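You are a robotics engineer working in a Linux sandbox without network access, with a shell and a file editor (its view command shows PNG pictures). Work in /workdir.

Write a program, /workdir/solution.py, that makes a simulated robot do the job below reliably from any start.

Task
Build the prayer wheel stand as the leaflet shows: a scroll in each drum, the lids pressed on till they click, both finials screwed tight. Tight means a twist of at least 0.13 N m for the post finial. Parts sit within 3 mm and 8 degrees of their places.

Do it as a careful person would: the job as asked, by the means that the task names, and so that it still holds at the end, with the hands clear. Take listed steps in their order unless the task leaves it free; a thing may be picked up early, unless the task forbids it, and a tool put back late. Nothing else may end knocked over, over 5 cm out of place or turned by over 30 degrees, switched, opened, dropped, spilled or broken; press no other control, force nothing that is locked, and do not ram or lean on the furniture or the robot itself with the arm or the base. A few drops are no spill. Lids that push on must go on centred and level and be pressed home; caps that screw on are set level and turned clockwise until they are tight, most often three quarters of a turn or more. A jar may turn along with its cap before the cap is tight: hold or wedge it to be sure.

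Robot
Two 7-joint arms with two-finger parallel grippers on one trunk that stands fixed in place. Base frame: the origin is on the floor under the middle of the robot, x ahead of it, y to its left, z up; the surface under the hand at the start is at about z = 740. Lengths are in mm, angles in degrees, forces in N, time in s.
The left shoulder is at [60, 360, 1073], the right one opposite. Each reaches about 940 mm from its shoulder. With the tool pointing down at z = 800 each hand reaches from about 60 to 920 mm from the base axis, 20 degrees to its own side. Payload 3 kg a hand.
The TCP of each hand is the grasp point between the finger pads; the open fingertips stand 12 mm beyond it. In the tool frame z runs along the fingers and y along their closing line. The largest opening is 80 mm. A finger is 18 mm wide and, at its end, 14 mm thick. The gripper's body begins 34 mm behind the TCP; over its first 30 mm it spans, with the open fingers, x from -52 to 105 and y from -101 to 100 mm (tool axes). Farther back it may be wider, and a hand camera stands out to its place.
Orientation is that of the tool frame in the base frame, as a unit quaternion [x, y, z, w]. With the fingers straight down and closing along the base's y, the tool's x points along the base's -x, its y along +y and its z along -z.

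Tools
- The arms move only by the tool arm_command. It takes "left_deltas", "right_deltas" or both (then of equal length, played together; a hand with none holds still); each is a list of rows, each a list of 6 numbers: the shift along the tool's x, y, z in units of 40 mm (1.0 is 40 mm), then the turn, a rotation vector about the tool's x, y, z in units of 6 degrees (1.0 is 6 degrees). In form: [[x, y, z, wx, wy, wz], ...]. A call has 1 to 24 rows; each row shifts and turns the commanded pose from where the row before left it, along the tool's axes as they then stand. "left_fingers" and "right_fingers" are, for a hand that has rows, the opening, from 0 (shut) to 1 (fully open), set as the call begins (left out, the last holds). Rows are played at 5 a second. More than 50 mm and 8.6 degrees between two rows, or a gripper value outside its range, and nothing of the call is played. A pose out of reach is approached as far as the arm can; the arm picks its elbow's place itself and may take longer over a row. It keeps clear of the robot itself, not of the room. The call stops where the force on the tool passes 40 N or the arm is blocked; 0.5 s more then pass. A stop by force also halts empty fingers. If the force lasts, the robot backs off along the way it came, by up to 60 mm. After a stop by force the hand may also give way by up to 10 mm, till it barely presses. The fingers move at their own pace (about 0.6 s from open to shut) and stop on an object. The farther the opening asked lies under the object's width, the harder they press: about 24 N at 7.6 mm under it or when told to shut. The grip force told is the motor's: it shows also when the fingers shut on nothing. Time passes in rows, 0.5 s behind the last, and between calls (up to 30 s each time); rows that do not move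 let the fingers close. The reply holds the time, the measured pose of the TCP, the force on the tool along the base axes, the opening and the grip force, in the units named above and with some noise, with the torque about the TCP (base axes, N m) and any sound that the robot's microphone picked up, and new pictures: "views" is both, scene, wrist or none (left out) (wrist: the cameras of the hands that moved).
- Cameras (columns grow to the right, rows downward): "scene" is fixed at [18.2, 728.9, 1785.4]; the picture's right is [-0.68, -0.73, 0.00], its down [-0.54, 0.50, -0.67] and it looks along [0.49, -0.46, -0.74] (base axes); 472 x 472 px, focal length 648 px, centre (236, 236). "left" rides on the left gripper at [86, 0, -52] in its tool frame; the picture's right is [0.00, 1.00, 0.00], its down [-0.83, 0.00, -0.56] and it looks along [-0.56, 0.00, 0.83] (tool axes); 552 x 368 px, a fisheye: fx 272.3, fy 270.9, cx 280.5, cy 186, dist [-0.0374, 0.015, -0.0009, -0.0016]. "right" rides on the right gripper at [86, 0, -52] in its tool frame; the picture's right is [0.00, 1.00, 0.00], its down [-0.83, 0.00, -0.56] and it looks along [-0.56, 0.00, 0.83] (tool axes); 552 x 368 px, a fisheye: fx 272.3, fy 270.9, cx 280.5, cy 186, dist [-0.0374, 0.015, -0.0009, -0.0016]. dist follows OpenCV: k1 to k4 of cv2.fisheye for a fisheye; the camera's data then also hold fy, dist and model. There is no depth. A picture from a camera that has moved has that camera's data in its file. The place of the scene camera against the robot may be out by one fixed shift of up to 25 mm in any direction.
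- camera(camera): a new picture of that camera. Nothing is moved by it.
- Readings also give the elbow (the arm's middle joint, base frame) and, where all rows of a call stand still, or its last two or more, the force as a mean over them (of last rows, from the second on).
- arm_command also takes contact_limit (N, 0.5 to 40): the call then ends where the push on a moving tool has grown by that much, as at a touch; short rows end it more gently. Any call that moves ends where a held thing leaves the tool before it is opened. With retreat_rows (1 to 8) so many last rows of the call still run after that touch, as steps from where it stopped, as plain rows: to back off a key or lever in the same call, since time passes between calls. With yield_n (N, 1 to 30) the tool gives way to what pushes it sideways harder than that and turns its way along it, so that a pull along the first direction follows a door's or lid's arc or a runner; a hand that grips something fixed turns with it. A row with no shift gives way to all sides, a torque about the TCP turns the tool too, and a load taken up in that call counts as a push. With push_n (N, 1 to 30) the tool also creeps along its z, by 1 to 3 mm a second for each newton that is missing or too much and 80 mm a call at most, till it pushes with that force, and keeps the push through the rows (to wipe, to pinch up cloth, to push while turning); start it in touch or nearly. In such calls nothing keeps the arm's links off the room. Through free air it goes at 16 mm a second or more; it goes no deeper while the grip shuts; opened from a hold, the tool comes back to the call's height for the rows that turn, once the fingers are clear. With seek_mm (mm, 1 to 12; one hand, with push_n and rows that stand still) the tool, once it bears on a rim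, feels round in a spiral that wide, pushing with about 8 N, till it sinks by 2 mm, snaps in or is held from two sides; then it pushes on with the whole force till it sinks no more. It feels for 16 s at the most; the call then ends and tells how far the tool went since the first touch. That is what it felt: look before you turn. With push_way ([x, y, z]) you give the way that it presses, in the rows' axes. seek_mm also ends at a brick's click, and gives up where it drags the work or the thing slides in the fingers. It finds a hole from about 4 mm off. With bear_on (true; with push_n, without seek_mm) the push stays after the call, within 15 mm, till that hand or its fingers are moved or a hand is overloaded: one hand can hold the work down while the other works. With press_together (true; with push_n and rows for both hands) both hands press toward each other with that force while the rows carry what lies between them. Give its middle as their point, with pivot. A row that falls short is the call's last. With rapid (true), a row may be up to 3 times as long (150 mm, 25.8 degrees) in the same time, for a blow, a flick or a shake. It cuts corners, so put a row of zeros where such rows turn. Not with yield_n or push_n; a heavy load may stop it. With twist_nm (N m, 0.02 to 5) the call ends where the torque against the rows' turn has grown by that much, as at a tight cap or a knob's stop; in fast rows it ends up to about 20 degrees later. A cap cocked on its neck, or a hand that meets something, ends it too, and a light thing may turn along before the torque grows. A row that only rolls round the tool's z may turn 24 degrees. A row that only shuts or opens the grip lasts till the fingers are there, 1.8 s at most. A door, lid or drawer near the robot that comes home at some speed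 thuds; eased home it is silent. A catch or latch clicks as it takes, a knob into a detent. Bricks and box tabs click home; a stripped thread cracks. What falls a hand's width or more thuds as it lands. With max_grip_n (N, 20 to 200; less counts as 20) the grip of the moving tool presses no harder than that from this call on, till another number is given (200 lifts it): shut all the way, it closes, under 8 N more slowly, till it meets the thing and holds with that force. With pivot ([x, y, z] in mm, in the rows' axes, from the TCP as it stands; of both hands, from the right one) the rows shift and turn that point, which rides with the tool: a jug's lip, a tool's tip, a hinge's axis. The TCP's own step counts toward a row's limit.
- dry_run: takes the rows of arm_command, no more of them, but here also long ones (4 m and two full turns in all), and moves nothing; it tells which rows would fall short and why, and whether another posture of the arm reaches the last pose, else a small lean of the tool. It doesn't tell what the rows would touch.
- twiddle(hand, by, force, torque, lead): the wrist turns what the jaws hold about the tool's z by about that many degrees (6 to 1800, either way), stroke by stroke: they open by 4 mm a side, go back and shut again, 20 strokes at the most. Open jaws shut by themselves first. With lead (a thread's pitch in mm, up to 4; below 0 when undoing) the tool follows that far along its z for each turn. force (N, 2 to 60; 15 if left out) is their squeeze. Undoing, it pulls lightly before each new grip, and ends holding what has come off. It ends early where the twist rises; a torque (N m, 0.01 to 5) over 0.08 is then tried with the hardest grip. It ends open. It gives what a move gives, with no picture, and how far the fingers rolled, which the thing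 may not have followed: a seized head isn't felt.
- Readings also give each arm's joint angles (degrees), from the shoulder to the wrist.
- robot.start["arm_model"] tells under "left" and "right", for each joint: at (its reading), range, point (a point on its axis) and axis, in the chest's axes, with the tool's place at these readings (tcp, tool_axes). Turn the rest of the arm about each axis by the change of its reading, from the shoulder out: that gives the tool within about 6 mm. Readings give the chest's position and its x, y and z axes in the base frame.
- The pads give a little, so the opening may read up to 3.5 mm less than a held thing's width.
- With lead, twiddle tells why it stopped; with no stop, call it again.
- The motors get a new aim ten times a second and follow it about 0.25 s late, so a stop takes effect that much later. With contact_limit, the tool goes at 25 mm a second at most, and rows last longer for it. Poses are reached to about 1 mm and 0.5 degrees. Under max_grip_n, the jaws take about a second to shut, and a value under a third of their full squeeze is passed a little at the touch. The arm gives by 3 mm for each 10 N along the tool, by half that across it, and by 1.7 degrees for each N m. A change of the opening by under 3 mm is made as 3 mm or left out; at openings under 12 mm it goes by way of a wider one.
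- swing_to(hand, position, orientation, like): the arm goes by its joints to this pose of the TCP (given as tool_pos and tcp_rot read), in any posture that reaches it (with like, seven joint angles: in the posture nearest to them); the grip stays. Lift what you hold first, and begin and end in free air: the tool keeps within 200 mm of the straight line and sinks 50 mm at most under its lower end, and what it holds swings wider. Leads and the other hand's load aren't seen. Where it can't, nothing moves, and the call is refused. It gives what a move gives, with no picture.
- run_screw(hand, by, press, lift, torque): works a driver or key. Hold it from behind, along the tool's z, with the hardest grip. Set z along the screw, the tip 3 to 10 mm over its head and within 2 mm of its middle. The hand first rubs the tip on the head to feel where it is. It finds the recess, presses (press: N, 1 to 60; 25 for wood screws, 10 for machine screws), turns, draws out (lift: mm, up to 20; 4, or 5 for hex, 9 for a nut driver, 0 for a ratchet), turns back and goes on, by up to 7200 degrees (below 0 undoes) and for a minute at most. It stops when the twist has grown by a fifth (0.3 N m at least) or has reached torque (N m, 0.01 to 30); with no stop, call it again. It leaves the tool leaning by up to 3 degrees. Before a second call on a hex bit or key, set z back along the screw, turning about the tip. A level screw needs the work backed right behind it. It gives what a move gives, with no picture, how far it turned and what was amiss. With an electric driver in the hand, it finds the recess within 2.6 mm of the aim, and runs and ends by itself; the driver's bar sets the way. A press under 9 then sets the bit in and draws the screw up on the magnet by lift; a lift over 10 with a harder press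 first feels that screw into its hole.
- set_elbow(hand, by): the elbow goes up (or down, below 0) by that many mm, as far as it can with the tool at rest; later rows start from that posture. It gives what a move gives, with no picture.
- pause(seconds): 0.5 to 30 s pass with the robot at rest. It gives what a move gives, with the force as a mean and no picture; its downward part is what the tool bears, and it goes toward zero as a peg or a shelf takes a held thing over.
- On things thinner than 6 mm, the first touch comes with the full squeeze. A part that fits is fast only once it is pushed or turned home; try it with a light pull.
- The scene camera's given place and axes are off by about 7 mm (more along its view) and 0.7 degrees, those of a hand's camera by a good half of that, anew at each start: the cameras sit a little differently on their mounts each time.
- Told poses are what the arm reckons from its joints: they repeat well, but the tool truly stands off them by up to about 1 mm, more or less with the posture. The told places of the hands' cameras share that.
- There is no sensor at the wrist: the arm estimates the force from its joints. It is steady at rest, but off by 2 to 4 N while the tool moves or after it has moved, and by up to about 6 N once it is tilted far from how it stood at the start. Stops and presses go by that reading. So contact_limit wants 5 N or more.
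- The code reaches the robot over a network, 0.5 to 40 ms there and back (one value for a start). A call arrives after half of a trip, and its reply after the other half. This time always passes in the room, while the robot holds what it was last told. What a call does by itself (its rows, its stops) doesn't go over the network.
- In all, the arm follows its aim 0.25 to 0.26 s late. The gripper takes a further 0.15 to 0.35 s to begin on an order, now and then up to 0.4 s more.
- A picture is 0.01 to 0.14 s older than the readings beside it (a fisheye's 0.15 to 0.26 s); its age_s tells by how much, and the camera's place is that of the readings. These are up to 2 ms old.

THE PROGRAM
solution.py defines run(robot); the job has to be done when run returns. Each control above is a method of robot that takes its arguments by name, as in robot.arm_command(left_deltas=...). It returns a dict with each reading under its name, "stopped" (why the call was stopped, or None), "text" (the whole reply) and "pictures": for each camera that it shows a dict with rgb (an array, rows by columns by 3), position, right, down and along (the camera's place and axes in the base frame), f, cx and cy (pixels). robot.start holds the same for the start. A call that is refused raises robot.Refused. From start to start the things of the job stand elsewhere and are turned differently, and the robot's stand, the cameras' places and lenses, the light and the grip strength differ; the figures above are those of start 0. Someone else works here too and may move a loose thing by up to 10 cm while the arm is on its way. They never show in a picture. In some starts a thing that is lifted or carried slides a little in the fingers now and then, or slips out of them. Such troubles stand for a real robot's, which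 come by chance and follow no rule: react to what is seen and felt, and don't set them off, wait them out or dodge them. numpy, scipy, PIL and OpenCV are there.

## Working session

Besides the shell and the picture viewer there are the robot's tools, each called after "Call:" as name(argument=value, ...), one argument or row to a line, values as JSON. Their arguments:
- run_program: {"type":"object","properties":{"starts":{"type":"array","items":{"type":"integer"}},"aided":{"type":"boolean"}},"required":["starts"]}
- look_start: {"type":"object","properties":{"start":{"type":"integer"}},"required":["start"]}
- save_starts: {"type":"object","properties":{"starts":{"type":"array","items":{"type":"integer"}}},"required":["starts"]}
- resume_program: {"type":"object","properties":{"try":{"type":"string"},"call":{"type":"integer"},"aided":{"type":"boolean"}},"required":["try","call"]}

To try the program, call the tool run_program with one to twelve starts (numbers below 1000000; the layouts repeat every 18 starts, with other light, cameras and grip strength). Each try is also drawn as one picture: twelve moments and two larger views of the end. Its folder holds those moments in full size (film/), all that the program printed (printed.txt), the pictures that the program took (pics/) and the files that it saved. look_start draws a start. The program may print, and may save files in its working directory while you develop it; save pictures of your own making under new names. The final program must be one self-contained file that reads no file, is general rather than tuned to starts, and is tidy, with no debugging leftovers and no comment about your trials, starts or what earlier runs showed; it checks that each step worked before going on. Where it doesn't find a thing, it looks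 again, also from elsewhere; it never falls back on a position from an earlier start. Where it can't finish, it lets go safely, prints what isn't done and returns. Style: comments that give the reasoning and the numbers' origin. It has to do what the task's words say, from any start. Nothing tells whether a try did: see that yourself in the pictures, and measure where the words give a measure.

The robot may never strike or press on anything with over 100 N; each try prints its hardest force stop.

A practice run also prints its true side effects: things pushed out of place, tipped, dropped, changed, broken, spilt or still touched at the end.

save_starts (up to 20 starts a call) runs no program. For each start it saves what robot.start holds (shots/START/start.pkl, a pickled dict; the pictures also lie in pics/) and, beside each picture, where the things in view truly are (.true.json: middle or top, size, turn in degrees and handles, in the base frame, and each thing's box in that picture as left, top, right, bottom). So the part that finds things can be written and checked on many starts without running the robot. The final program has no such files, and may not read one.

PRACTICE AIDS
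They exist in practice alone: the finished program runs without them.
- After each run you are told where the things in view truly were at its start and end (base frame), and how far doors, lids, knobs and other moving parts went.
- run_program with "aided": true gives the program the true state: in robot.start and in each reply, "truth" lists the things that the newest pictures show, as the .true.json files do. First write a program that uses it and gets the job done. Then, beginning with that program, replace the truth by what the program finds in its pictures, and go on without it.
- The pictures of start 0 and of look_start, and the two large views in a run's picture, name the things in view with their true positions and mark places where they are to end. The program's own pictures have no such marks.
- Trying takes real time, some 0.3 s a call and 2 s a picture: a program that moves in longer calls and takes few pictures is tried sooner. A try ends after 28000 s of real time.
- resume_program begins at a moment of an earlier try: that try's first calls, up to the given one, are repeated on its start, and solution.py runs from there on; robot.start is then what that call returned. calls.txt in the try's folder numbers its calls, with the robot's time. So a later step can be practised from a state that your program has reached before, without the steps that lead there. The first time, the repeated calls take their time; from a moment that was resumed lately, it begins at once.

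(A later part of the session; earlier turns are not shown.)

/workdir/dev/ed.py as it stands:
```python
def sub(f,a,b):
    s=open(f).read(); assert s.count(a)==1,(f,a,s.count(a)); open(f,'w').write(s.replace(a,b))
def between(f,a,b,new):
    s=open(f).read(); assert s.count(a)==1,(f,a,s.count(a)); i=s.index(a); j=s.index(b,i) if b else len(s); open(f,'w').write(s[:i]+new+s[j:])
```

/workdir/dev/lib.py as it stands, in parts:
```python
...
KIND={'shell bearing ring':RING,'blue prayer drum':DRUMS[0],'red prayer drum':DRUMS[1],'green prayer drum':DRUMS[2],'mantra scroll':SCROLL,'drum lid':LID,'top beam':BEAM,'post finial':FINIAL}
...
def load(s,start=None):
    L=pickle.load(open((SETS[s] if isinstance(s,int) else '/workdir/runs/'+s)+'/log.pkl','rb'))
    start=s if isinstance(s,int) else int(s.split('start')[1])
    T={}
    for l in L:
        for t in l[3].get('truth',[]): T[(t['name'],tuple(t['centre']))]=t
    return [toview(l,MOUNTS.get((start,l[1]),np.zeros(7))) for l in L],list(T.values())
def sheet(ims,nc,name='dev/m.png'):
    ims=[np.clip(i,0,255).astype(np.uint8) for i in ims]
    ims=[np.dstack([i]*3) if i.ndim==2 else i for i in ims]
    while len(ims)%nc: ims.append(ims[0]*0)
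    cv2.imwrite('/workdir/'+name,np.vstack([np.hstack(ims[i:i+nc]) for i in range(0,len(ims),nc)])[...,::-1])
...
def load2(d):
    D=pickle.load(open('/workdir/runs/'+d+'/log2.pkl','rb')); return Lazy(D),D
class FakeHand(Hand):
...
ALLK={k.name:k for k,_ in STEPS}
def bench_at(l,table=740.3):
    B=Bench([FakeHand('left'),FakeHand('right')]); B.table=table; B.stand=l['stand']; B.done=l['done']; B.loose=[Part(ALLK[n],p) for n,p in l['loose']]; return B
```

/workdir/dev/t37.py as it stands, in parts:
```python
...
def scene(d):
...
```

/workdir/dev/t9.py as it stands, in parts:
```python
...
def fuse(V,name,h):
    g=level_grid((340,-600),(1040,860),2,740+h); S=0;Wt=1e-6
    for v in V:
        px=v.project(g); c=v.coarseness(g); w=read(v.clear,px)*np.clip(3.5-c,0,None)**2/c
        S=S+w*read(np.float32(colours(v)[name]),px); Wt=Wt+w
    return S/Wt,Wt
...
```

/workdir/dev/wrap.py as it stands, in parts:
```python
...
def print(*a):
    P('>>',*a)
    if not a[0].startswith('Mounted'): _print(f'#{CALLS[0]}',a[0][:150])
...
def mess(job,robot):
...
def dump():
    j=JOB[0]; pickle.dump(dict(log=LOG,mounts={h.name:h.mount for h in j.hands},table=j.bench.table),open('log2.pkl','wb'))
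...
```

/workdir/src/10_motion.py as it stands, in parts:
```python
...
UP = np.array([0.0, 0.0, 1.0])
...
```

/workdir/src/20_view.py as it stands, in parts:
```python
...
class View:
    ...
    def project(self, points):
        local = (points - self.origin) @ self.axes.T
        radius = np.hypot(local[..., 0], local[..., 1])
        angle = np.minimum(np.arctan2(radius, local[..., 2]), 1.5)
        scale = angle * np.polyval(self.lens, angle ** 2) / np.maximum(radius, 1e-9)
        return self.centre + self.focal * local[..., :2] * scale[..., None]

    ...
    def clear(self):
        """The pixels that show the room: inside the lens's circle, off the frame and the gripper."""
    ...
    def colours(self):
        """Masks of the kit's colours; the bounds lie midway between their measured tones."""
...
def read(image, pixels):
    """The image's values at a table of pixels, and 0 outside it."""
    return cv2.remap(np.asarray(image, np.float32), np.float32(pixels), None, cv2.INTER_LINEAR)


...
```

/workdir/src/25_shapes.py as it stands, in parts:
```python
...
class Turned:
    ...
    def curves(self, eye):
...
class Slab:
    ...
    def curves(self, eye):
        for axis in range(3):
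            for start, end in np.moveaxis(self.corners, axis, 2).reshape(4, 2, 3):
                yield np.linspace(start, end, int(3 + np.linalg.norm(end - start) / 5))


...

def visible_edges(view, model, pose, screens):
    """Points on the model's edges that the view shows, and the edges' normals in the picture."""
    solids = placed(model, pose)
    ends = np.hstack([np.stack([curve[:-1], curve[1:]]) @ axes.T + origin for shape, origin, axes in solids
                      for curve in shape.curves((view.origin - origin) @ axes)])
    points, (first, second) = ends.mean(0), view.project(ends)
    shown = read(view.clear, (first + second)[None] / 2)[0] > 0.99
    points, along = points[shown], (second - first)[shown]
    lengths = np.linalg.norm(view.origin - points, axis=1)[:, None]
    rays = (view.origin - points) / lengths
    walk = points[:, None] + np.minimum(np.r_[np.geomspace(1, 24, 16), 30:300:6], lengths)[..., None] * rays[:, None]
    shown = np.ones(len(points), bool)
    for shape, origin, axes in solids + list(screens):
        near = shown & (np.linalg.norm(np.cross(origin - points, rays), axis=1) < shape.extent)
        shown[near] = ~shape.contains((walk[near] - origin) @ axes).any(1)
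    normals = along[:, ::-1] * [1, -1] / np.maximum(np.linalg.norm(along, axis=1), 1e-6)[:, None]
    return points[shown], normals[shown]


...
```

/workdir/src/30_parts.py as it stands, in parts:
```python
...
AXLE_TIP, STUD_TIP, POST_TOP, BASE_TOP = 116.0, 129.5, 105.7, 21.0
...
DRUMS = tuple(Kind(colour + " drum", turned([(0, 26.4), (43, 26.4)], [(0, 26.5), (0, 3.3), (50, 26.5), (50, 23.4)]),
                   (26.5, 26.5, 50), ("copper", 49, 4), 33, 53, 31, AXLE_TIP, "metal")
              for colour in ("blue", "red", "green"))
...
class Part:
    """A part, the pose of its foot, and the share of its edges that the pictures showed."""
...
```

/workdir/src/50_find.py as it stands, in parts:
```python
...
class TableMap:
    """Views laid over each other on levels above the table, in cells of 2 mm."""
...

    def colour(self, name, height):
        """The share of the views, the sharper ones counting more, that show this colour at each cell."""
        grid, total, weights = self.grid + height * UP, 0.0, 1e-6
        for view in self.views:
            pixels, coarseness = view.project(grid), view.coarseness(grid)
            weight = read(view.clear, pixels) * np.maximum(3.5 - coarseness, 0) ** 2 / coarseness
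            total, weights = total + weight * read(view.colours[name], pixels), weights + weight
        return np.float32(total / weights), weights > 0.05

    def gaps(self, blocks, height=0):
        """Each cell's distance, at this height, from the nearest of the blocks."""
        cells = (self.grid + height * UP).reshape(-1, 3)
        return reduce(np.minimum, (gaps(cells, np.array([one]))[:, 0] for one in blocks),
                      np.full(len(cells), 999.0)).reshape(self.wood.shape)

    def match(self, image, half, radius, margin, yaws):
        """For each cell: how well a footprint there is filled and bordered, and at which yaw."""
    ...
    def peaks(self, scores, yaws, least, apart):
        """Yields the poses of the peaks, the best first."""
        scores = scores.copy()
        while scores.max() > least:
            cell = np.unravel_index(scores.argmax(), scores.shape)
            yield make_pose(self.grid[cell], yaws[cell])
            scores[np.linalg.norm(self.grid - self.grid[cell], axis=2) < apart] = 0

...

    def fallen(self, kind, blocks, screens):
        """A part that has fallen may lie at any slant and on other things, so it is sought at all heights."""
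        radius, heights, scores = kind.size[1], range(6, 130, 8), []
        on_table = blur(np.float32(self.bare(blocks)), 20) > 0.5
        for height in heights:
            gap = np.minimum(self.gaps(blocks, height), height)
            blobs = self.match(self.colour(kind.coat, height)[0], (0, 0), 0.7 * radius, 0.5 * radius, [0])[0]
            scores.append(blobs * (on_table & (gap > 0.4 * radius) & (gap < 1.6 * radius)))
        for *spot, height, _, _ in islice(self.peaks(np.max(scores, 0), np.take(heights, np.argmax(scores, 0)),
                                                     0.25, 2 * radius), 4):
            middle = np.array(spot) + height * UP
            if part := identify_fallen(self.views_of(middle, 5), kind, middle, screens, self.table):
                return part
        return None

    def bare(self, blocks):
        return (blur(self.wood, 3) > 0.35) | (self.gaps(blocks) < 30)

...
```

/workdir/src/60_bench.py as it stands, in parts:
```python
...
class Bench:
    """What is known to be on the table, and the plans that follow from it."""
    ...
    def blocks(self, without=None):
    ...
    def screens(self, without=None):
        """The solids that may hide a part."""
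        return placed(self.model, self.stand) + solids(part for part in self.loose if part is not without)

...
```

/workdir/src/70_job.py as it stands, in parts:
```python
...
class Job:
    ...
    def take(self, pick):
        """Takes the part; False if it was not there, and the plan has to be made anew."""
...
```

```bash
cd /workdir && cat dev/t37.py; echo ------; cat dev/t39.py; echo ------; cat dev/t40.py; echo -----; cat dev/lib.py; echo -----; cat dev/show.py; cat dev/ed.py; cat dev/sum.sh
```

```text
exec(open('/workdir/dev/lib.py').read())
def scene(d):
    V,D=load2(d); L=D['log']; views=V[len(L)-18:]; l=L[-1]
    B=bench_at(l,D['table']); M=TableMap(views,B.table,(340,-560),(1060,840)); B.leaflet=M.leaflet(); B.stand=M.stand(B.model,None); B.loose=[]
    B.loose=M.parts(B.missing,B.blocks()); B.map=M
    T={}
    for v in views:
        for t in v.truth:
            if t['name'] in KIND and not any(t['name']==u['name'] and np.linalg.norm(np.subtract(t['centre'],u['centre']))<6 for u in T.values()): T[len(T)]=t
    odd=[t for t in T.values() if not any(p.kind is KIND[t['name']] and np.linalg.norm(p.middle-t['centre'])<4 for p in B.loose+B.mounted)]
    ghosts=[p for p in B.loose if not any(p.kind is KIND[t['name']] and np.linalg.norm(p.middle-t['centre'])<4 for t in T.values())]
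    return B,views,odd,ghosts
if __name__=='__main__':
    ims=[]
    for d in sys.argv[1:]:
        B,views,odd,ghosts=scene(d); print(d,'missing',[k.name for k in B.missing],'ghosts',[(p.kind.name,p.middle.round(),round(p.share,2)) for p in ghosts])
        for t in odd: print('   ',t['name'],t['centre'],'yaw',t['yaw'],'tilt',t['tilt'])
        c=B.stand[:3]+[-70,0,20]
        for v in B.map.views_of(c,2): ims.append(overlay(v,STAND,B.stand,None,centre=v.project(c),draw=False) if 0 else cv2.resize(v.rgb[:300],None,fx=1.4,fy=1.4,interpolation=cv2.INTER_CUBIC))
    sheet(ims,2)
------
exec(open('/workdir/dev/t37.py').read().split("if __name__")[0])
_if=identify_fallen; _m=measure; LAST=[0]
def measure(views,part,span,screens=(),rise=0):
    turning = 4 if part.kind.long else 2 * span if part.lying else 0
    pose, share = fit(views, part.kind.model, part.pose, ways(part.pose, span, span, rise, turning), screens)
    LAST[0]=Part(part.kind,pose,share); return _m(views,part,span,screens,rise)
def near(p): 
    t=min(ODD,key=lambda t:np.linalg.norm(p-t['centre'])); d=np.linalg.norm(p-t['centre'])
    return f"{t['name']} t{t['tilt']} d{(p-t['centre']).round()}" if d<35 else '-'
def identify_fallen(views,kind,middle,screens,table):
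    r=_if(views,kind,middle,screens,table); q=LAST[0]
    print('     try',middle.round(),'[',near(middle),'] ->','OK ' if r else 'no ',q.pose[3:5].round(),f'share {q.share:.2f} cov {covered(views,q):.2f} [',near(q.middle),']',flush=True); return r
for d in sys.argv[1:]:
    B,views,ODD,ghosts=scene(d); print(d)
    for kind in B.missing:
        print('  ',kind.name); r=B.map.fallen(kind,B.blocks(),B.screens())
        if r: B.loose.append(r)
------
exec(open('/workdir/dev/t37.py').read().split("if __name__")[0])
ims=[]
for d in ('026_start30','026_start33','026_start35','026_start29'):
    B,views,ODD,ghosts=scene(d)
    for t in ODD:
        if t['tilt']>80 and 'finial' not in t['name'] and len(ims)<24:
            c=np.array(t['centre'])
            for v in B.map.views_of(c,3): ims.append(overlay(v,STAND,B.stand,32,4,centre=v.project(c),draw=False))
sheet(ims,6)
-----
import glob,pickle,sys,time,os
exec(''.join(open(f).read() for f in sorted(glob.glob('/workdir/src/[0-8]*.py'))))
np.set_printoptions(suppress=True,linewidth=160,precision=2)
SETS={int(d.split('start')[1]):d for d in glob.glob('/workdir/runs/00[89]_start*')}
MOUNTS=pickle.load(open('/workdir/dev/mounts.pkl','rb')) if os.path.exists('/workdir/dev/mounts.pkl') else {}
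KIND={'shell bearing ring':RING,'blue prayer drum':DRUMS[0],'red prayer drum':DRUMS[1],'green prayer drum':DRUMS[2],'mantra scroll':SCROLL,'drum lid':LID,'top beam':BEAM,'post finial':FINIAL}
def toview(l,mount):
    tag,h,pic,r=l
    A=Rotation.from_quat(r[h+'_tcp_rot']).as_matrix()
    y,p,ro=Rotation.from_matrix(A@FINGERS_DOWN).as_euler('ZYX',degrees=True)
    v=View(pic,mount,make_pose(r[h+'_tool_pos'],y,-p,ro),r[h+'_opening']); v.tag=tag; v.hand=h; v.truth=r.get('truth',[]); return v
def load(s,start=None):
    L=pickle.load(open((SETS[s] if isinstance(s,int) else '/workdir/runs/'+s)+'/log.pkl','rb'))
    start=s if isinstance(s,int) else int(s.split('start')[1])
    T={}
    for l in L:
        for t in l[3].get('truth',[]): T[(t['name'],tuple(t['centre']))]=t
    return [toview(l,MOUNTS.get((start,l[1]),np.zeros(7))) for l in L],list(T.values())
def sheet(ims,nc,name='dev/m.png'):
    ims=[np.clip(i,0,255).astype(np.uint8) for i in ims]
    ims=[np.dstack([i]*3) if i.ndim==2 else i for i in ims]
    while len(ims)%nc: ims.append(ims[0]*0)
    cv2.imwrite('/workdir/'+name,np.vstack([np.hstack(ims[i:i+nc]) for i in range(0,len(ims),nc)])[...,::-1])
def overlay(v,model,pose,size=70,scale=5,screens=(),centre=None,draw=True):
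    pts,n=visible_edges(v,model,pose,screens); px=v.project(pts)
    c=centre if centre is not None else ((px.max(0)+px.min(0))/2 if len(px) else v.centre)
    if size is None: size=max(20,(px.max(0)-px.min(0)).max()*0.62); scale=180/size
    N=int(round(2*size*scale)); M=np.array([[scale,0,N/2-c[0]*scale],[0,scale,N/2-c[1]*scale]])
    im=np.clip(cv2.warpAffine(np.float32(v.rgb),M,(N,N),flags=cv2.INTER_CUBIC),0,255).astype(np.uint8)
    if draw:
        for p in px: cv2.circle(im,tuple(np.int32((M@[*p,1])*16)),18,(0,255,255),-1,cv2.LINE_AA,4)
    return im
O=np.zeros(3)
class Lazy:
    def __init__(s,D): s.D=D; s.log=D['log']
    def __len__(s): return len(s.log)
    def __getitem__(s,i):
        if isinstance(i,slice): return [s[k] for k in range(len(s))[i]]
        l=s.log[i]; p=dict(l['pic']); p['rgb']=cv2.imdecode(p['rgb'],1); v=View(p,s.D['mounts'][l['hand']],l['pose'],l['opening'])
        v.tag,v.hand,v.truth,v.log,v.idx=l['tag'],l['hand'],l['truth'],l,i; return v
    def tagged(s,*tags): return (s[i] for i,l in enumerate(s.log) if l['tag'] in tags)
def load2(d):
    D=pickle.load(open('/workdir/runs/'+d+'/log2.pkl','rb')); return Lazy(D),D
class FakeHand(Hand):
    def __init__(s,n):
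        s.name=n; s.side=1 if n=='left' else -1; s.shoulder=np.array([60.,360.*s.side,1073.]); s.aim=make_pose((600,600*s.side,980),0); s.out_of_reach=[]
ALLK={k.name:k for k,_ in STEPS}
def bench_at(l,table=740.3):
    B=Bench([FakeHand('left'),FakeHand('right')]); B.table=table; B.stand=l['stand']; B.done=l['done']; B.loose=[Part(ALLK[n],p) for n,p in l['loose']]; return B
-----
exec(open('/workdir/dev/lib.py').read())
# show.py run i j k ... : pictures with the believed stand, held part and loose parts drawn in
def drawn(v,scale=1.45):
    im=np.clip(cv2.resize(v.rgb,None,fx=scale,fy=scale,interpolation=cv2.INTER_CUBIC),0,255).astype(np.uint8); l=v.log
    if l['stand'] is not None and DRAW:
        B=bench_at(l); held=[]
        if l['hold'] is not None: held=[Grip(None,ALLK[l['kind']] if 'kind' in l else STEPS[B.done][0],l['hold'],0,0).part_at(v.pose)]
        for m,p,sc,c in [(STAND,B.stand,solids(B.mounted+B.loose+held),(0,255,255))]+[(q.kind.model,q.pose,(),(0,255,0)) for q in held+B.loose]:
            pts,_=visible_edges(v,m,p,sc)
            for x in (v.project(pts) if len(pts) else []): cv2.circle(im,tuple(np.int32(((x+.5)*scale-.5)*16)),13,c,-1,cv2.LINE_AA,4)
    cv2.putText(im,f"{l['call']} {l['tag']}",(5,20),0,0.6,(255,255,255),2); return im
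DRAW=not os.environ.get('NODRAW')
if __name__=='__main__':
    ims=[]
    for a in sys.argv[1:]:
        if 'start' in a: V,D=load2(a)
        else: ims.append(drawn(V[int(a)],1.45 if len(sys.argv)<8 else 1))
    sheet(ims,2 if len(sys.argv)<8 else 3)
def sub(f,a,b):
    s=open(f).read(); assert s.count(a)==1,(f,a,s.count(a)); open(f,'w').write(s.replace(a,b))
def between(f,a,b,new):
    s=open(f).read(); assert s.count(a)==1,(f,a,s.count(a)); i=s.index(a); j=s.index(b,i) if b else len(s); open(f,'w').write(s[:i]+new+s[j:])
#!/bin/bash
# notable events of runs
for r in "$@"; do echo "== $r"; grep "seek\|SEARCH\|SHIFT\|swing_to\|SLID\|NOT\|Trouble\|left the tool\|UNDO\|real\|NONE\|limit at" $r/trace.txt | sed "s/'stopped': 'stopped in //; s/the commanded pose.*//; s/  */ /g" | cut -c1-170; done
```

```bash
cd /workdir && for r in runs/024_start16 runs/025_start26 runs/021* runs/022*; do echo == $r; grep -n -B4 -A4 "left the tool\|slipped" $r/trace.txt | cut -c1-230 | head -70; done
```

```text
== runs/024_start16
49-#89   take ring [482.2 -301.4 740.3 0.0 0.0] right [50 0]  t 35
50-#93     measure pic 32 ok share 0.95 cov 1.00 d [-0.3 0.2 0.0 0.0] true-est [0.0 0.2 -0.8]
51-#96     taken op 21.1 miss [-0.2 0.2 -0.1 0.1] j [4 24 3 148 -5 8 -38]
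52-#97     hold [-0.1 -0.1 -13.1 0.0 -0.2 -0.2] change [-0.0 -0.1 0.3 0.0 0.0 0.0]
53:#99       arm_command {} [552.6 -87.0 871.8] F [-1.3 -0.6 -0.7] op 0.0 {'stopped': 'stopped in row 6 (right hand): the held thing left the tool; the commanded pose is now the measured one', 'heard': 'thud'}
54:#99   >> Trouble with the ring: the right hand was stopped: stopped in row 6 (right hand): the held thing left the tool; the commanded pose is now the measured one.
55-#138  survey: table 740.32 stand [650.4 100.2 740.3 -90.0] leaf [837.0 27.8 1.0 -0.1] missing [] mounts ['[3.16 0.59 -4.37 0.03 -0.05 -0.19]', '[3.09 1.30 -1.25 0.07 -0.15 -0.02]']
56-#138  take ring [532.8 -140.2 740.3 0.0 0.0] left [-135 0]  t 251
57-#142    measure pic 52 ok share 0.95 cov 1.00 d [0.8 -0.5 0.0 0.0] true-est [-0.6 0.6 -0.8]
58-#145    taken op 20.6 miss [0.2 -0.6 0.3 0.2] j [49 51 -2 91 3 39 -90]
--
253-#314  take lid [650.6 -224.6 740.3 0.0 0.0] right [55 0]  t 218
254-#319    measure pic 97 ok share 0.84 cov 1.00 d [-0.4 0.1 0.0 0.0] true-est [-0.3 -0.6 0.2]
255-#322    taken op 18.0 miss [0.1 -0.5 -0.9 0.2] j [8 38 4 113 -6 29 -38]
256-#323    hold [0.7 -0.2 -26.2 0.0 0.3 -0.0] change [0.2 -0.2 -0.1 0.0 0.0 0.0]
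257:#324      arm_command {} [650.1 -224.8 879.0] F [-0.6 0.5 -0.3] op 0.0 {'stopped': 'stopped in row 5 (right hand): the held thing left the tool; the commanded pose is now the measured one'}
258:#324  >> Trouble with the lid: the right hand was stopped: stopped in row 5 (right hand): the held thing left the tool; the commanded pose is now the measured one.
259-#365  survey: table 740.32 stand [651.4 99.8 740.3 -90.1] leaf [837.0 27.8 1.0 -0.1] missing [] mounts ['[3.16 0.59 -4.37 0.03 -0.05 -0.19]', '[3.09 1.30 -1.25 0.07 -0.15 -0.02]']
260-#365  take lid [649.8 -226.0 740.3 0.0 0.0] right [55 0]  t 614
261-#369    measure pic 117 ok share 0.85 cov 0.96 d [0.3 -0.1 0.0 0.0] true-est [-0.1 0.1 0.2]
262-#373    taken op 17.3 miss [-0.4 -0.7 -0.5 -0.1] j [14 38 -1 113 2 29 -44]
== runs/025_start26
158-#201  take scroll [825.0 224.3 741.1 0.0 0.0] left [-190 0]  t 359
159-#204    measure pic 55 ok share 0.82 cov 1.00 d [0.9 -0.5 0.0 0.0] true-est [-0.9 0.3 -1.1]
160-#207    taken op 39.1 miss [0.3 -0.6 -0.0 0.0] j [-5 70 28 55 -31 61 -169]
161-#208    hold [0.6 0.2 -37.3 0.0 0.0 0.0] change [0.2 0.2 -0.3 0.0 0.0 0.0]
162:#210      arm_command {} [753.5 214.8 897.5] F [-0.2 2.7 1.2] op 0.0 {'stopped': 'stopped in row 6 (left hand): the held thing left the tool; the commanded pose is now the measured one', 'heard': 'thud'}
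163:#210  >> Trouble with the scroll: the left hand was stopped: stopped in row 6 (left hand): the held thing left the tool; the commanded pose is now the measured one.
164-#250  survey: table 741.15 stand [700.4 200.3 741.1 -89.9] leaf [927.4 184.5 1.0 0.2] missing [] mounts ['[1.33 -2.77 -5.62 -0.78 0.70 0.42]', '[-0.79 -0.42 7.81 -0.07 0.05 -0.37]']
165-#250  take scroll [750.7 639.8 741.1 0.0 0.0] left [-20 0]  t 448
166-#252    measure pic 75 ok share 0.89 cov 1.00 d [0.0 0.7 0.0 0.0] true-est [0.3 -1.5 -1.1]
167-#255    taken op 37.7 miss [0.1 0.2 -0.3 -0.0] j [-15 58 -10 72 11 50 -48]
== runs/021_start0
== runs/022_start0
28-         (watch_grip share 0.95 d[-0.5 0.1 0.5 0.0 -0.6] pic 26)
29-#70     held true-est [-0.6 -0.1 0.6] 
30-         (locate_stand share 0.76 d[0.1 -0.1 0.0 -0.1 0.0] pic 26)
31-#70     stand [700.08 150.44 740.20 -90.02] change [0.1 -0.1 0.0 -0.1] [[700.0, 150.0, 805.0]]
32:#72       arm_command {'contact_limit': 7} [700.4 150.5 836.3] F [0.1 -0.2 1.4] op 5.1 {'stopped': 'stopped in row 10 (left hand): the held thing left the tool; the commanded pose is now the measured one'}
33-#72   >> Trouble with the ring: the ring does not go over its pin.
34-#117  survey: table 740.2 stand [699.9 150.3 740.2 -90.0] leaf [903.2 216.3 1.0 0.1] missing ['ring'] mounts ['[4.75 -1.32 -0.69 0.04 -0.22 -0.23]', '[4.64 -0.18 1.17 -0.29 -0.16 0.15]']
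35-         (locate_stand share 0.81 d[0.3 -0.1 0.0 -0.0 0.0] pic 45)
36-#119    stand [700.22 150.18 740.20 -90.02] change [0.3 -0.1 0.0 -0.0] [[700.0, 150.0, 805.0]]
--
276-#514  take beam [700.1 400.4 740.2 -30.3 0.0] left [-30 0]  t 906
277-#517    measure pic 163 ok share 0.98 cov 1.00 d [0.2 -0.2 0.0 -0.0] true-est [-0.3 -0.3 -0.2]
278-#520    taken op 32.0 miss [-0.2 -0.3 0.1 0.0] j [12 46 -16 103 21 34 -47]
279-#521    hold [0.3 0.4 -13.8 -0.0 -0.1 0.1] change [0.3 0.4 -0.2 -0.0 0.0 0.0]
280:#522      arm_command {} [700.0 400.6 835.6] F [-0.3 0.6 0.0] op 14.4 {'stopped': 'stopped in row 4 (left hand): the held thing left the tool; the commanded pose is now the measured one'}
281:#522  >> Trouble with the beam: the left hand was stopped: stopped in row 4 (left hand): the held thing left the tool; the commanded pose is now the measured one.
282-#564  survey: table 740.2 stand [700.9 150.6 740.2 -90.0] leaf [903.4 220.5 1.0 0.2] missing [] mounts ['[4.75 -1.32 -0.69 0.04 -0.22 -0.23]', '[4.64 -0.18 1.17 -0.29 -0.16 0.15]']
283-#564  take beam [697.7 399.3 740.2 -29.6 0.0] left [-30 0]  t 1005
284-#567    measure pic 183 ok share 1.00 cov 1.00 d [0.5 -0.1 0.0 -0.0] true-est [-0.2 -0.2 -0.2]
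285-#570    taken op 32.0 miss [-0.1 0.3 -0.5 0.1] j [14 46 -18 103 23 34 -48]
== runs/022_start1
== runs/022_start2
== runs/022_start4grep: runs/021_start0/trace.txt: No such file or directory
```

```bash
cd /workdir && time python3 dev/t37.py 026_start29 026_start30 026_start32 026_start33 026_start35; grep -h DROP runs/026_start*/trace.txt | wc -l
```

```text
026_start29 missing ['ring', 'ring', 'ring', 'blue drum', 'red drum', 'green drum', 'lid'] ghosts []
    shell bearing ring [606.0, 330.0, 766.0] yaw -54.0 tilt 0
    blue prayer drum [632.0, 157.0, 787.0] yaw -130.0 tilt 0
    shell bearing ring [635.0, 200.0, 766.0] yaw 89.0 tilt 0
    red prayer drum [521.0, 72.0, 767.0] yaw -77.0 tilt 90
    shell bearing ring [562.0, 102.0, 745.0] yaw -9.0 tilt 0
    green prayer drum [524.0, 311.0, 767.0] yaw 90.0 tilt 90
    drum lid [574.0, 80.0, 758.0] yaw -105.0 tilt 16
026_start30 missing ['scroll', 'lid', 'lid', 'lid'] ghosts []
    mantra scroll [553.0, 391.0, 759.0] yaw -102.0 tilt 90
    drum lid [553.0, 318.0, 754.0] yaw -174.0 tilt 173
    drum lid [562.0, 95.0, 763.0] yaw 47.0 tilt 37
    drum lid [583.0, 186.0, 754.0] yaw 97.0 tilt 168
026_start32 missing ['blue drum', 'red drum', 'green drum', 'lid'] ghosts []
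    blue prayer drum [497.0, 246.0, 766.0] yaw -62.0 tilt 90
    red prayer drum [590.0, -19.0, 784.0] yaw -116.0 tilt 12
    green prayer drum [535.0, 21.0, 775.0] yaw 62.0 tilt 30
    drum lid [607.0, 102.0, 774.0] yaw 159.0 tilt 0
026_start33 missing ['scroll', 'scroll', 'lid', 'lid'] ghosts [('finial', array([826., -75., 750.]), np.float64(0.7))]
    mantra scroll [571.0, 363.0, 759.0] yaw 1.0 tilt 90
    mantra scroll [564.0, 281.0, 760.0] yaw -6.0 tilt 180
    drum lid [560.0, 247.0, 755.0] yaw 91.0 tilt 134
    drum lid [579.0, 314.0, 755.0] yaw 5.0 tilt 135
    post finial [815.0, -86.0, 753.0] yaw -106.0 tilt 90
026_start35 missing ['blue drum', 'red drum', 'green drum', 'scroll'] ghosts []
    blue prayer drum [690.0, 142.0, 787.0] yaw -34.0 tilt 0
    red prayer drum [598.0, -39.0, 780.0] yaw -91.0 tilt 90
    mantra scroll [658.0, 97.0, 782.0] yaw 117.0 tilt 0
    green prayer drum [558.0, 188.0, 767.0] yaw 90.0 tilt 90
26
real	0m50.725s
user	0m52.098s
sys	0m1.697s
```

```bash
cd /workdir && time python3 dev/t39.py 026_start29 026_start30 026_start32 026_start33 026_start35 2>&1 | cut -c1-190
```

```text
< truncated: earlier output is in /tmp/bash_jobs.1000/101f2fdcd12a/stdout >
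- ]
   ring
     try [606. 334. 770.] [ shell bearing ring t0 d[0. 4. 4.] ] -> OK  [107.   0.] share 0.97 cov 1.00 [ shell bearing ring t0 d[-0.  0.  1.] ]
   ring
     try [634. 202. 770.] [ shell bearing ring t0 d[-1.  2.  4.] ] -> OK  [-13.   0.] share 0.95 cov 0.93 [ shell bearing ring t0 d[-0.  0.  1.] ]
   blue drum
     try [634. 158. 810.] [ blue prayer drum t0 d[ 2.  1. 23.] ] -> no  [-180.   57.] share 0.62 cov 0.38 [ blue prayer drum t0 d[-1.  3. 26.] ]
     try [ 954. -396.  754.] [ - ] -> no  [ 15. 157.] share 0.23 cov 0.95 [ - ]
     try [ 744. -114.  778.] [ - ] -> no  [-158.  139.] share 0.26 cov 0.61 [ - ]
     try [1004. -378.  754.] [ - ] -> no  [ 21. 157.] share 0.15 cov 0.79 [ - ]
   red drum
     try [634. 158. 810.] [ blue prayer drum t0 d[ 2.  1. 23.] ] -> no  [-180.   57.] share 0.62 cov 0.38 [ blue prayer drum t0 d[-1.  3. 26.] ]
     try [ 954. -396.  754.] [ - ] -> no  [ 15. 157.] share 0.23 cov 0.95 [ - ]
     try [ 744. -114.  778.] [ - ] -> no  [-158.  139.] share 0.26 cov 0.61 [ - ]
     try [1004. -378.  754.] [ - ] -> no  [ 21. 157.] share 0.15 cov 0.79 [ - ]
   green drum
     try [634. 158. 810.] [ blue prayer drum t0 d[ 2.  1. 23.] ] -> no  [-180.   57.] share 0.62 cov 0.38 [ blue prayer drum t0 d[-1.  3. 26.] ]
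     try [ 954. -396.  754.] [ - ] -> no  [ 15. 157.] share 0.23 cov 0.95 [ - ]
     try [ 744. -114.  778.] [ - ] -> no  [-158.  139.] share 0.26 cov 0.61 [ - ]
     try [1004. -378.  754.] [ - ] -> no  [ 21. 157.] share 0.15 cov 0.79 [ - ]
   lid
     try [ 950. -390.  754.] [ - ] -> no  [155. 154.] share 0.35 cov 0.47 [ - ]
     try [570.  80. 754.] [ drum lid t16 d[-4.  0. -4.] ] -> OK  [118.  16.] share 0.72 cov 0.84 [ drum lid t16 d[-0.  0.  1.] ]
026_start30
   scroll
     try [ 934. -406.  770.] [ - ] -> no  [ 75. 162.] share 0.36 cov 0.06 [ - ]
     try [ 930. -342.  770.] [ - ] -> no  [-182.  112.] share 0.41 cov 0.51 [ - ]
     try [554. 392. 770.] [ mantra scroll t90 d[ 1.  1. 11.] ] -> OK  [168.  90.] share 0.76 cov 0.79 [ mantra scroll t90 d[1. 0. 1.] ]
   lid
     try [564.  96. 754.] [ drum lid t37 d[ 2.  1. -9.] ] -> OK  [-178.   38.] share 0.66 cov 0.94 [ drum lid t37 d[-1. -0.  1.] ]
   lid
     try [ 944. -342.  762.] [ - ] -> no  [155. 155.] share 0.39 cov 0.58 [ - ]
     try [556. 316. 754.] [ drum lid t173 d[ 3. -2.  0.] ] -> OK  [ 25. 171.] share 0.83 cov 0.81 [ drum lid t173 d[ 0. -1.  0.] ]
   lid
     try [ 944. -342.  762.] [ - ] -> no  [155. 155.] share 0.39 cov 0.58 [ - ]
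     try [584. 188. 754.] [ drum lid t168 d[1. 2. 0.] ] -> OK  [150. 167.] share 0.86 cov 0.77 [ drum lid t168 d[-0. -1.  1.] ]
026_start32
   blue drum
     try [606. 104. 778.] [ drum lid t0 d[-1.  2.  4.] ] -> no  [  2. 112.] share 0.47 cov 0.15 [ drum lid t0 d[-8.  2. -3.] ]
     try [526.  28. 786.] [ green prayer drum t30 d[-9.  7. 11.] ] -> OK  [ 1. 30.] share 0.62 cov 0.82 [ green prayer drum t30 d[-1.  1. -1.] ]
   red drum
     try [606. 104. 778.] [ drum lid t0 d[-1.  2.  4.] ] -> no  [  2. 112.] share 0.47 cov 0.15 [ drum lid t0 d[-8.  2. -3.] ]
     try [ 422. -526.  778.] [ - ] -> OK  [-180.  112.] share 0.81 cov 0.97 [ - ]
   green drum
     try [606. 104. 778.] [ drum lid t0 d[-1.  2.  4.] ] -> no  [  2. 112.] share 0.47 cov 0.15 [ drum lid t0 d[-8.  2. -3.] ]
     try [ 414. -560.  762.] [ - ] -> OK  [180. 112.] share 0.91 cov 0.73 [ - ]
   lid
     try [598. 102. 770.] [ drum lid t0 d[-9.  0. -4.] ] -> OK  [-12. 178.] share 0.88 cov 0.95 [ drum lid t0 d[ -2.   1. -10.] ]
026_start33
   scroll
     try [ 942. -404.  762.] [ - ] -> no  [144. 106.] share 0.35 cov 0.12 [ - ]
     try [ 932. -342.  770.] [ - ] -> no  [167. 115.] share 0.38 cov 0.30 [ - ]
     try [966. 420. 794.] [ - ] -> no  [176. 110.] share 0.38 cov 0.35 [ - ]
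     try [848. 138. 794.] [ - ] -> no  [140. 121.] share 0.50 cov 0.05 [ - ]
   scroll
     try [ 942. -404.  762.] [ - ] -> no  [144. 106.] share 0.35 cov 0.12 [ - ]
     try [ 932. -342.  770.] [ - ] -> no  [167. 115.] share 0.38 cov 0.30 [ - ]
Still running in the background as job /tmp/bash_jobs.1000/101f2fdcd12a (pid 6750).
```

```bash
cd /workdir && python3 dev/t37.py 026_start29 026_start30 026_start35 >/dev/null
```

```text
(no output)
```

View /workdir/dev/m.png

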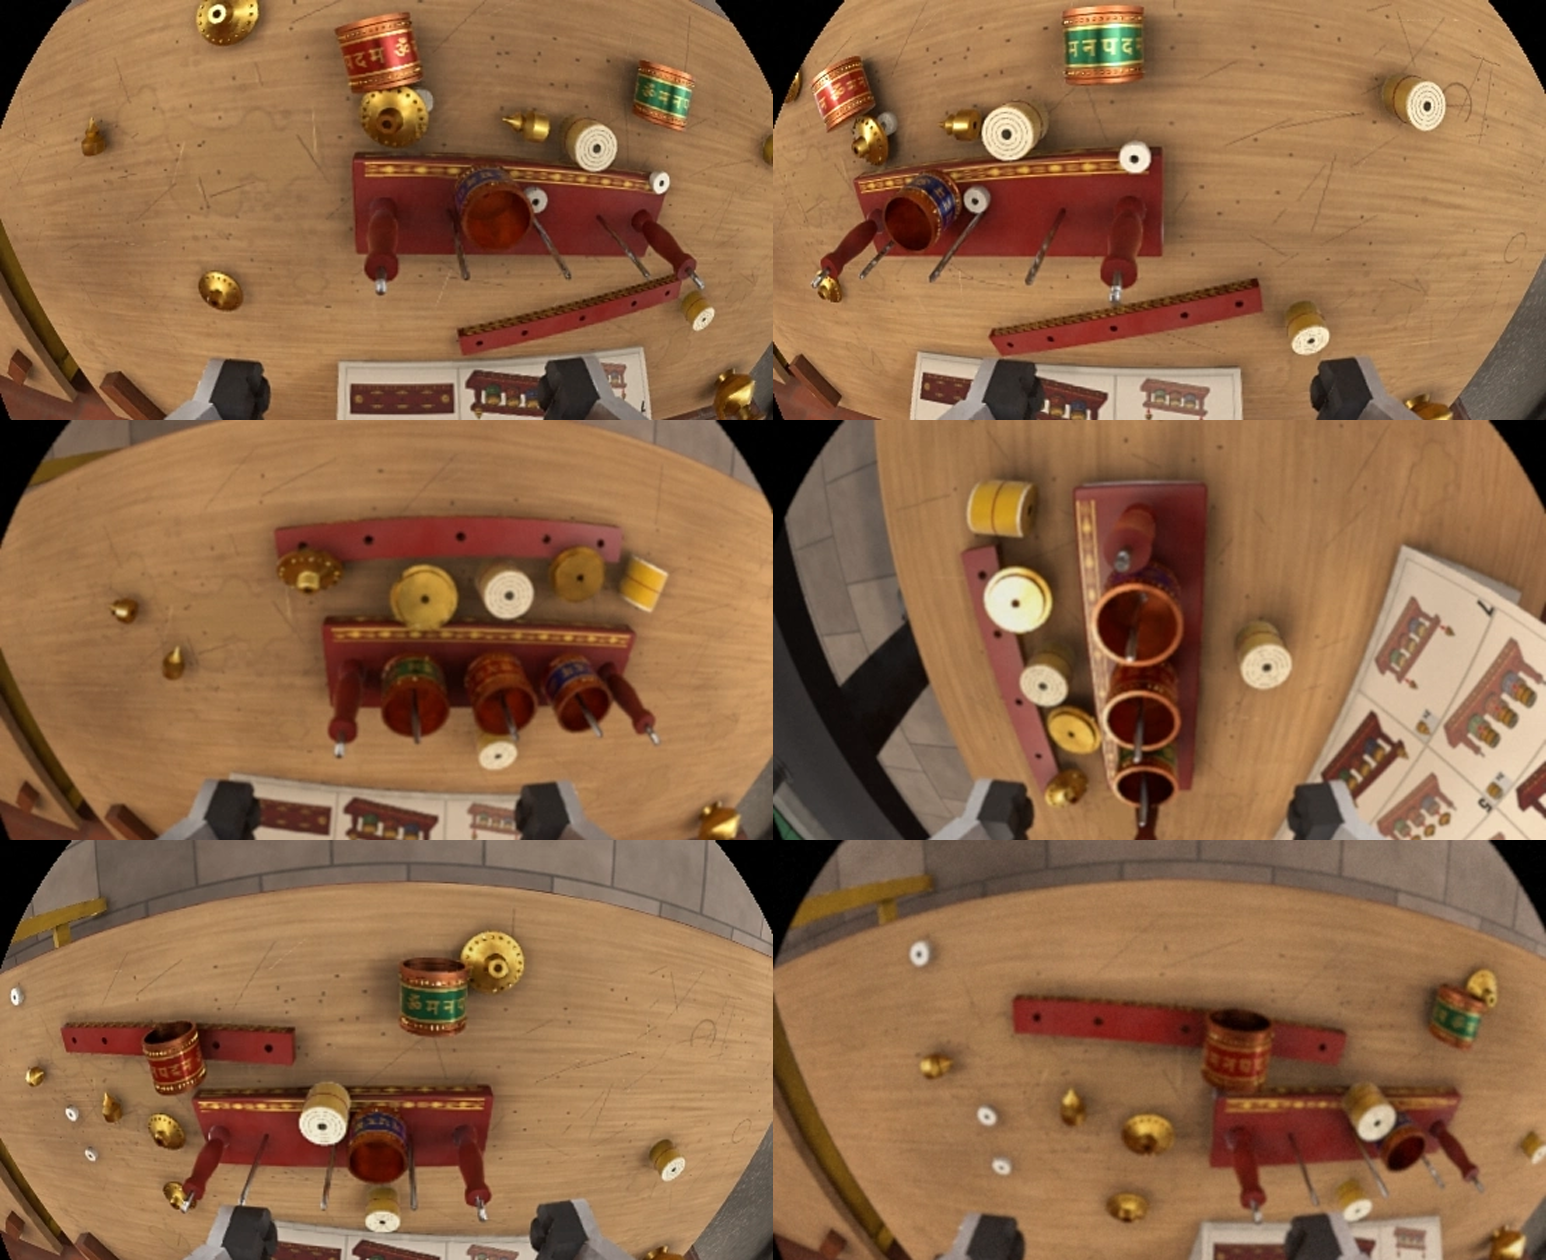

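```bash
cd /workdir && cat > dev/t41.py <<'EOF'
# cache the mess scenes
exec(open('/workdir/dev/t37.py').read().split("if __name__")[0])
C={}
for d in ('026_start29','026_start30','026_start32','026_start33','026_start35'):
    B,views,odd,ghosts=scene(d)
    V,D=load2(d); M0=TableMap(V[:18],B.table,(340,-560),(1060,840)); B0=bench_at(D['log'][18],B.table); B0.leaflet=B.leaflet
    room=M0.room([one for one in B0.blocks() if one[5]<200])
    C[d]=dict(stand=B.stand,done=B.done,table=B.table,leaflet=B.leaflet,loose=[(p.kind.name,p.pose) for p in B.loose],odd=[t for t in odd if 'finial' not in t['name']],room=room)
pickle.dump(C,open('/workdir/dev/mess.pkl','wb'))
ims=[np.clip(C[d]['room']*2,0,255) for d in C]; sheet(ims,2)
EOF
python3 dev/t41.py
```

```text
(no output)
```

View /workdir/dev/m.png

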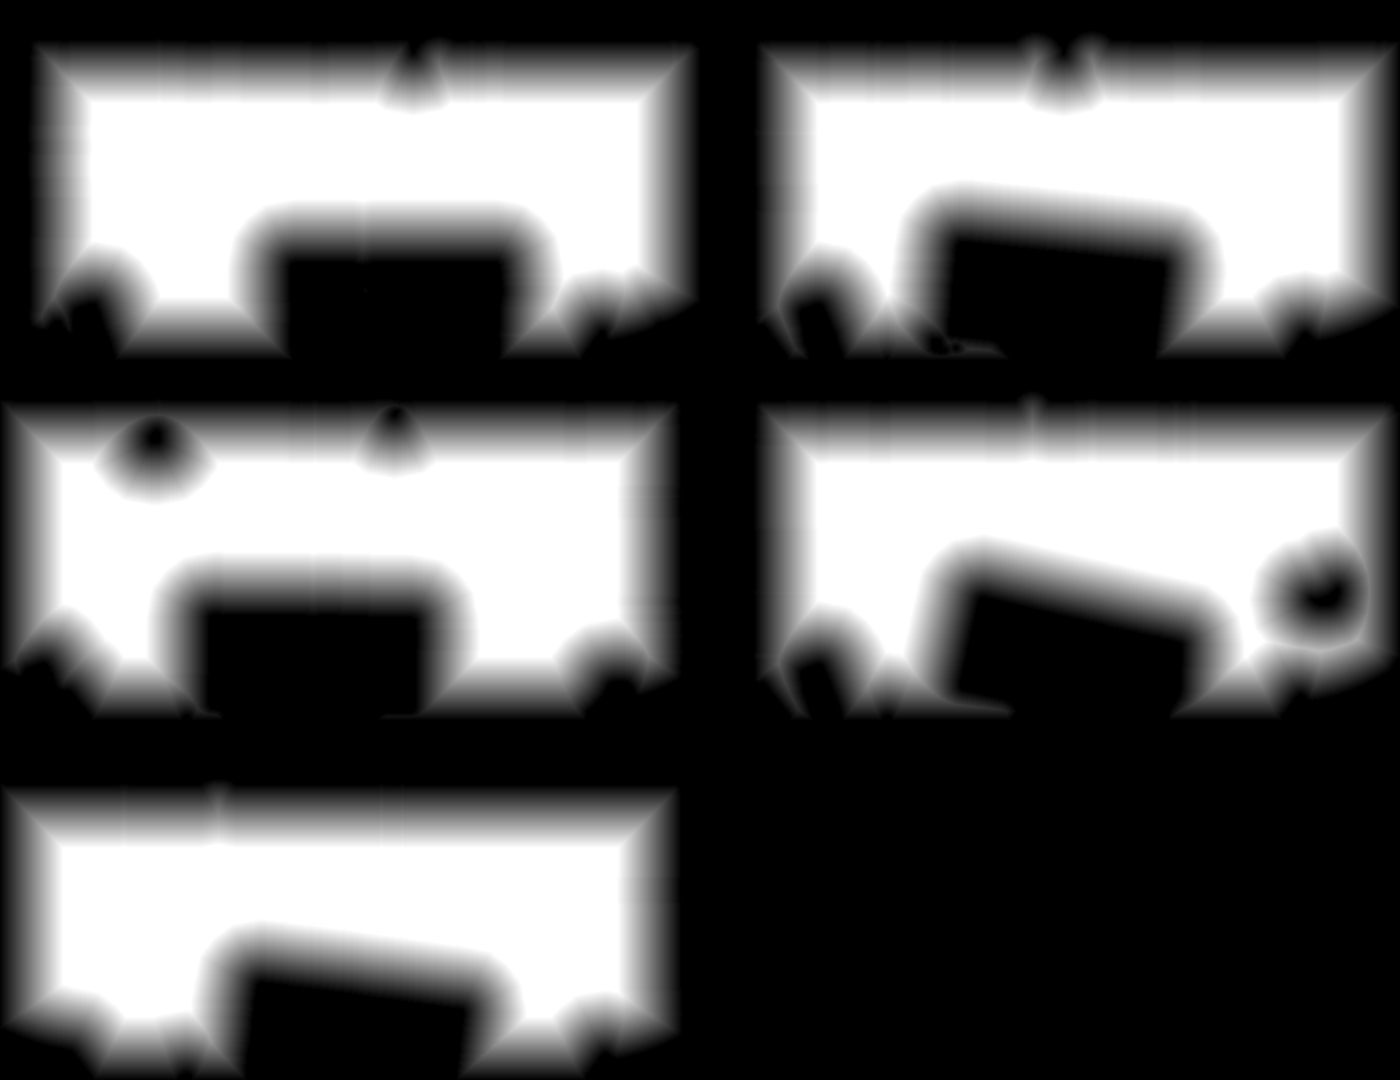

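```bash
cd /workdir && python3 - <<'EOF'
exec(open('dev/ed.py').read())
f='src/50_find.py'
between(f,'    def colour(self, name, height):','    def gaps(self','''    def fuse(self, masks, height):
        """The share of the views, the sharper ones counting more, whose mask holds at each cell; and the cells seen."""
        grid, total, weights = self.grid + height * UP, 0.0, 1e-6
        for view, mask in zip(self.views, masks):
            pixels, coarseness = view.project(grid), view.coarseness(grid)
            weight = read(view.clear, pixels) * np.maximum(3.5 - coarseness, 0) ** 2 / coarseness
            total, weights = total + weight * read(mask, pixels), weights + weight
        return np.float32(total / weights), weights > 0.05

    def colour(self, name, height):
        return self.fuse([view.colours[name] for view in self.views], height)

''')
between(f,'    def fallen(self','    def bare(self','''    def fallen(self, kind, blocks, screens, allowed):
        """Yields what may be a fallen part: that lies at any slant, on the table or on top of other things."""
        strange = [np.where(outline(view, screens), view.colours[kind.coat], ~view.colours["wood"]) for view in self.views]
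        radius, floors, scores = kind.size[1], sorted({0, *(round(one[7] - self.table) for one in blocks)}), []
        floors = [floor for floor in floors if floor < STUD_TIP - 5]
        for floor in floors:
            height = floor + kind.size[2] / 2
            borne = floor == 0 or self.gaps([one for one in blocks if one[5] + one[6] > 10], floor - 1) < radius / 2
            blobs = self.match(self.fuse(strange, height)[0], (0, 0), 0.75 * radius, 0.6 * radius, [0])[0]
            scores.append(blobs * (allowed & borne & (self.gaps(blocks, height) > 0.5 * radius)))
        for *spot, floor, _, _ in islice(self.peaks(np.max(scores, 0), np.take(floors, np.argmax(scores, 0)),
                                                    0.2, 1.5 * radius), 4):
            yield np.array(spot) + floor * UP, np.max(scores, 0)[tuple(np.int32((spot - self.grid[0, 0])[:2] / 2))]

''')
f='src/25_shapes.py'
sub(f,'def visible_edges(','''def outline(view, solids):
    """The pixels that these solids cover, with a little to spare."""
    covered = np.zeros(view.clear.shape, np.uint8)
    for shape, origin, axes in solids:
        points = np.vstack(list(shape.curves((view.origin - origin) @ axes))) @ axes.T + origin
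        cv2.fillConvexPoly(covered, np.int32(cv2.convexHull(np.float32(view.project(points)))), 1)
    return cv2.dilate(covered, np.ones((3, 3))) > 0


def visible_edges(''')
EOF
cat > dev/mess.py <<'EOF'
exec(open('/workdir/dev/lib.py').read())
MESS=pickle.load(open('/workdir/dev/mess.pkl','rb'))
def cached(d):
    V,D=load2(d); c=MESS[d]; views=V[len(V)-18:]
    B=Bench([FakeHand('left'),FakeHand('right')]); B.table=c['table']; B.stand=c['stand']; B.done=c['done']; B.leaflet=c['leaflet']
    B.loose=[Part(ALLK[n],p) for n,p in c['loose']]; M=TableMap(views,B.table,(340,-560),(1060,840)); B.grid=M.grid; B.room=c['room']
    return B,M,c['odd']
def near(p,ODD): 
    t=min(ODD,key=lambda t:np.linalg.norm(p-t['centre'])); d=np.linalg.norm(p-t['centre'])
    return f"{t['name'][:12]} t{t['tilt']} d{(p-t['centre']).round()}" if d<35 else '-'
EOF
cat > dev/t42.py <<'EOF'
exec(open('/workdir/dev/mess.py').read())
for d in sys.argv[1:] or MESS:
    B,M,ODD=cached(d); print(d)
    for kind in {k if k not in DRUMS else DRUMS[0] for k in B.missing}:
        t0=time.time(); print('  ',kind.name,[t['centre'] for t in ODD if KIND[t['name']].size==kind.size])
        for spot,s in M.fallen(kind,B.blocks()[:-15],B.screens(),B.room>10):
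            print('      ',spot.round(),round(s,2),near(spot+kind.size[2]/2*UP,ODD))
    print(round(time.time()-t0))
EOF
python3 dev/t42.py
```

```text
026_start29
   blue drum [[632.0, 157.0, 787.0], [521.0, 72.0, 767.0], [524.0, 311.0, 767.0]]
       [526. 312. 740.] 0.75 green prayer t90 d[ 2.  1. -2.]
       [ 974. -492.  740.] 0.7 -
       [ 940. -390.  740.] 0.69 -
       [516.  66. 740.] 0.67 red prayer d t90 d[-5. -6. -2.]
   ring [[606.0, 330.0, 766.0], [635.0, 200.0, 766.0], [562.0, 102.0, 745.0]]
       [604. 332. 765.] 0.93 shell bearin t0 d[-2.  2.  4.]
       [634. 202. 766.] 0.88 shell bearin t0 d[-1.  2.  5.]
       [542. 322. 740.] 0.46 green prayer t90 d[ 18.  11. -22.]
       [592.  94. 740.] 0.45 drum lid t16 d[ 18.  14. -13.]
   lid [[574.0, 80.0, 758.0]]
       [524. 308. 740.] 0.72 green prayer t90 d[  0.  -3. -14.]
       [514.  66. 740.] 0.7 red prayer d t90 d[ -7.  -6. -14.]
       [570.  82. 740.] 0.67 drum lid t16 d[-4.  2. -5.]
       [ 984. -490.  740.] 0.58 -
4
026_start30
   scroll [[553.0, 391.0, 759.0]]
       [ 944. -404.  740.] 0.92 -
       [562.  96. 740.] 0.85 drum lid t37 d[ 0.  1. -3.]
       [554. 392. 740.] 0.82 mantra scrol t90 d[1. 1. 1.]
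       [740. 274. 771.] 0.8 -
   lid [[553.0, 318.0, 754.0], [562.0, 95.0, 763.0], [583.0, 186.0, 754.0]]
       [554. 390. 740.] 0.91 mantra scrol t90 d[ 1. -1. -6.]
       [558. 316. 740.] 0.84 drum lid t173 d[ 5. -2. -1.]
       [560.  90. 754.] 0.84 drum lid t37 d[-2. -5.  4.]
       [578. 186. 740.] 0.76 drum lid t168 d[-5.  0. -1.]
5
026_start32
   blue drum [[497.0, 246.0, 766.0], [590.0, -19.0, 784.0], [535.0, 21.0, 775.0]]
       [602. 102. 749.] 0.83 drum lid t0 d[-5.  0. -0.]
       [502. 244. 740.] 0.75 blue prayer  t90 d[ 5. -2. -1.]
       [536.  28. 754.] 0.68 green prayer t30 d[1. 7. 4.]
       [ 922. -458.  740.] 0.62 -
   lid [[607.0, 102.0, 774.0]]
       [598. 100. 761.] 0.87 drum lid t0 d[-9. -2. -1.]
       [506. 246. 740.] 0.75 blue prayer  t90 d[  9.   0. -14.]
       [536.  18. 749.] 0.64 green prayer t30 d[  1.  -3. -14.]
       [ 586. -182.  766.] 0.51 -
5
026_start33
   scroll [[571.0, 363.0, 759.0], [564.0, 281.0, 760.0]]
       [ 944. -404.  740.] 0.97 -
       [738. 218. 771.] 0.77 -
       [570. 368. 740.] 0.72 mantra scrol t90 d[-1.  5.  1.]
       [802. -86. 761.] 0.67 -
   lid [[560.0, 247.0, 755.0], [579.0, 314.0, 755.0]]
       [560. 244. 740.] 0.76 drum lid t134 d[ 0. -3. -2.]
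       [572. 366. 740.] 0.7 mantra scrol t90 d[ 1.  3. -6.]
       [ 954. -406.  740.] 0.54 -
       [574. 310. 740.] 0.53 drum lid t135 d[-5. -4. -2.]
6
026_start35
   blue drum [[690.0, 142.0, 787.0], [598.0, -39.0, 780.0], [558.0, 188.0, 767.0]]
       [ 812. -140.  755.] 0.79 -
       [954. 690. 741.] 0.67 -
       [562. 188. 741.] 0.65 green prayer t90 d[ 4.  0. -1.]
       [ 698. -114.  755.] 0.63 -
   scroll [[658.0, 97.0, 782.0]]
       [962. 688. 741.] 0.87 -
       [ 802. -140.  766.] 0.74 -
       [ 750. -288.  741.] 0.6 -
       [656.  90. 755.] 0.58 mantra scrol t0 d[-2. -7. -7.]
5
```

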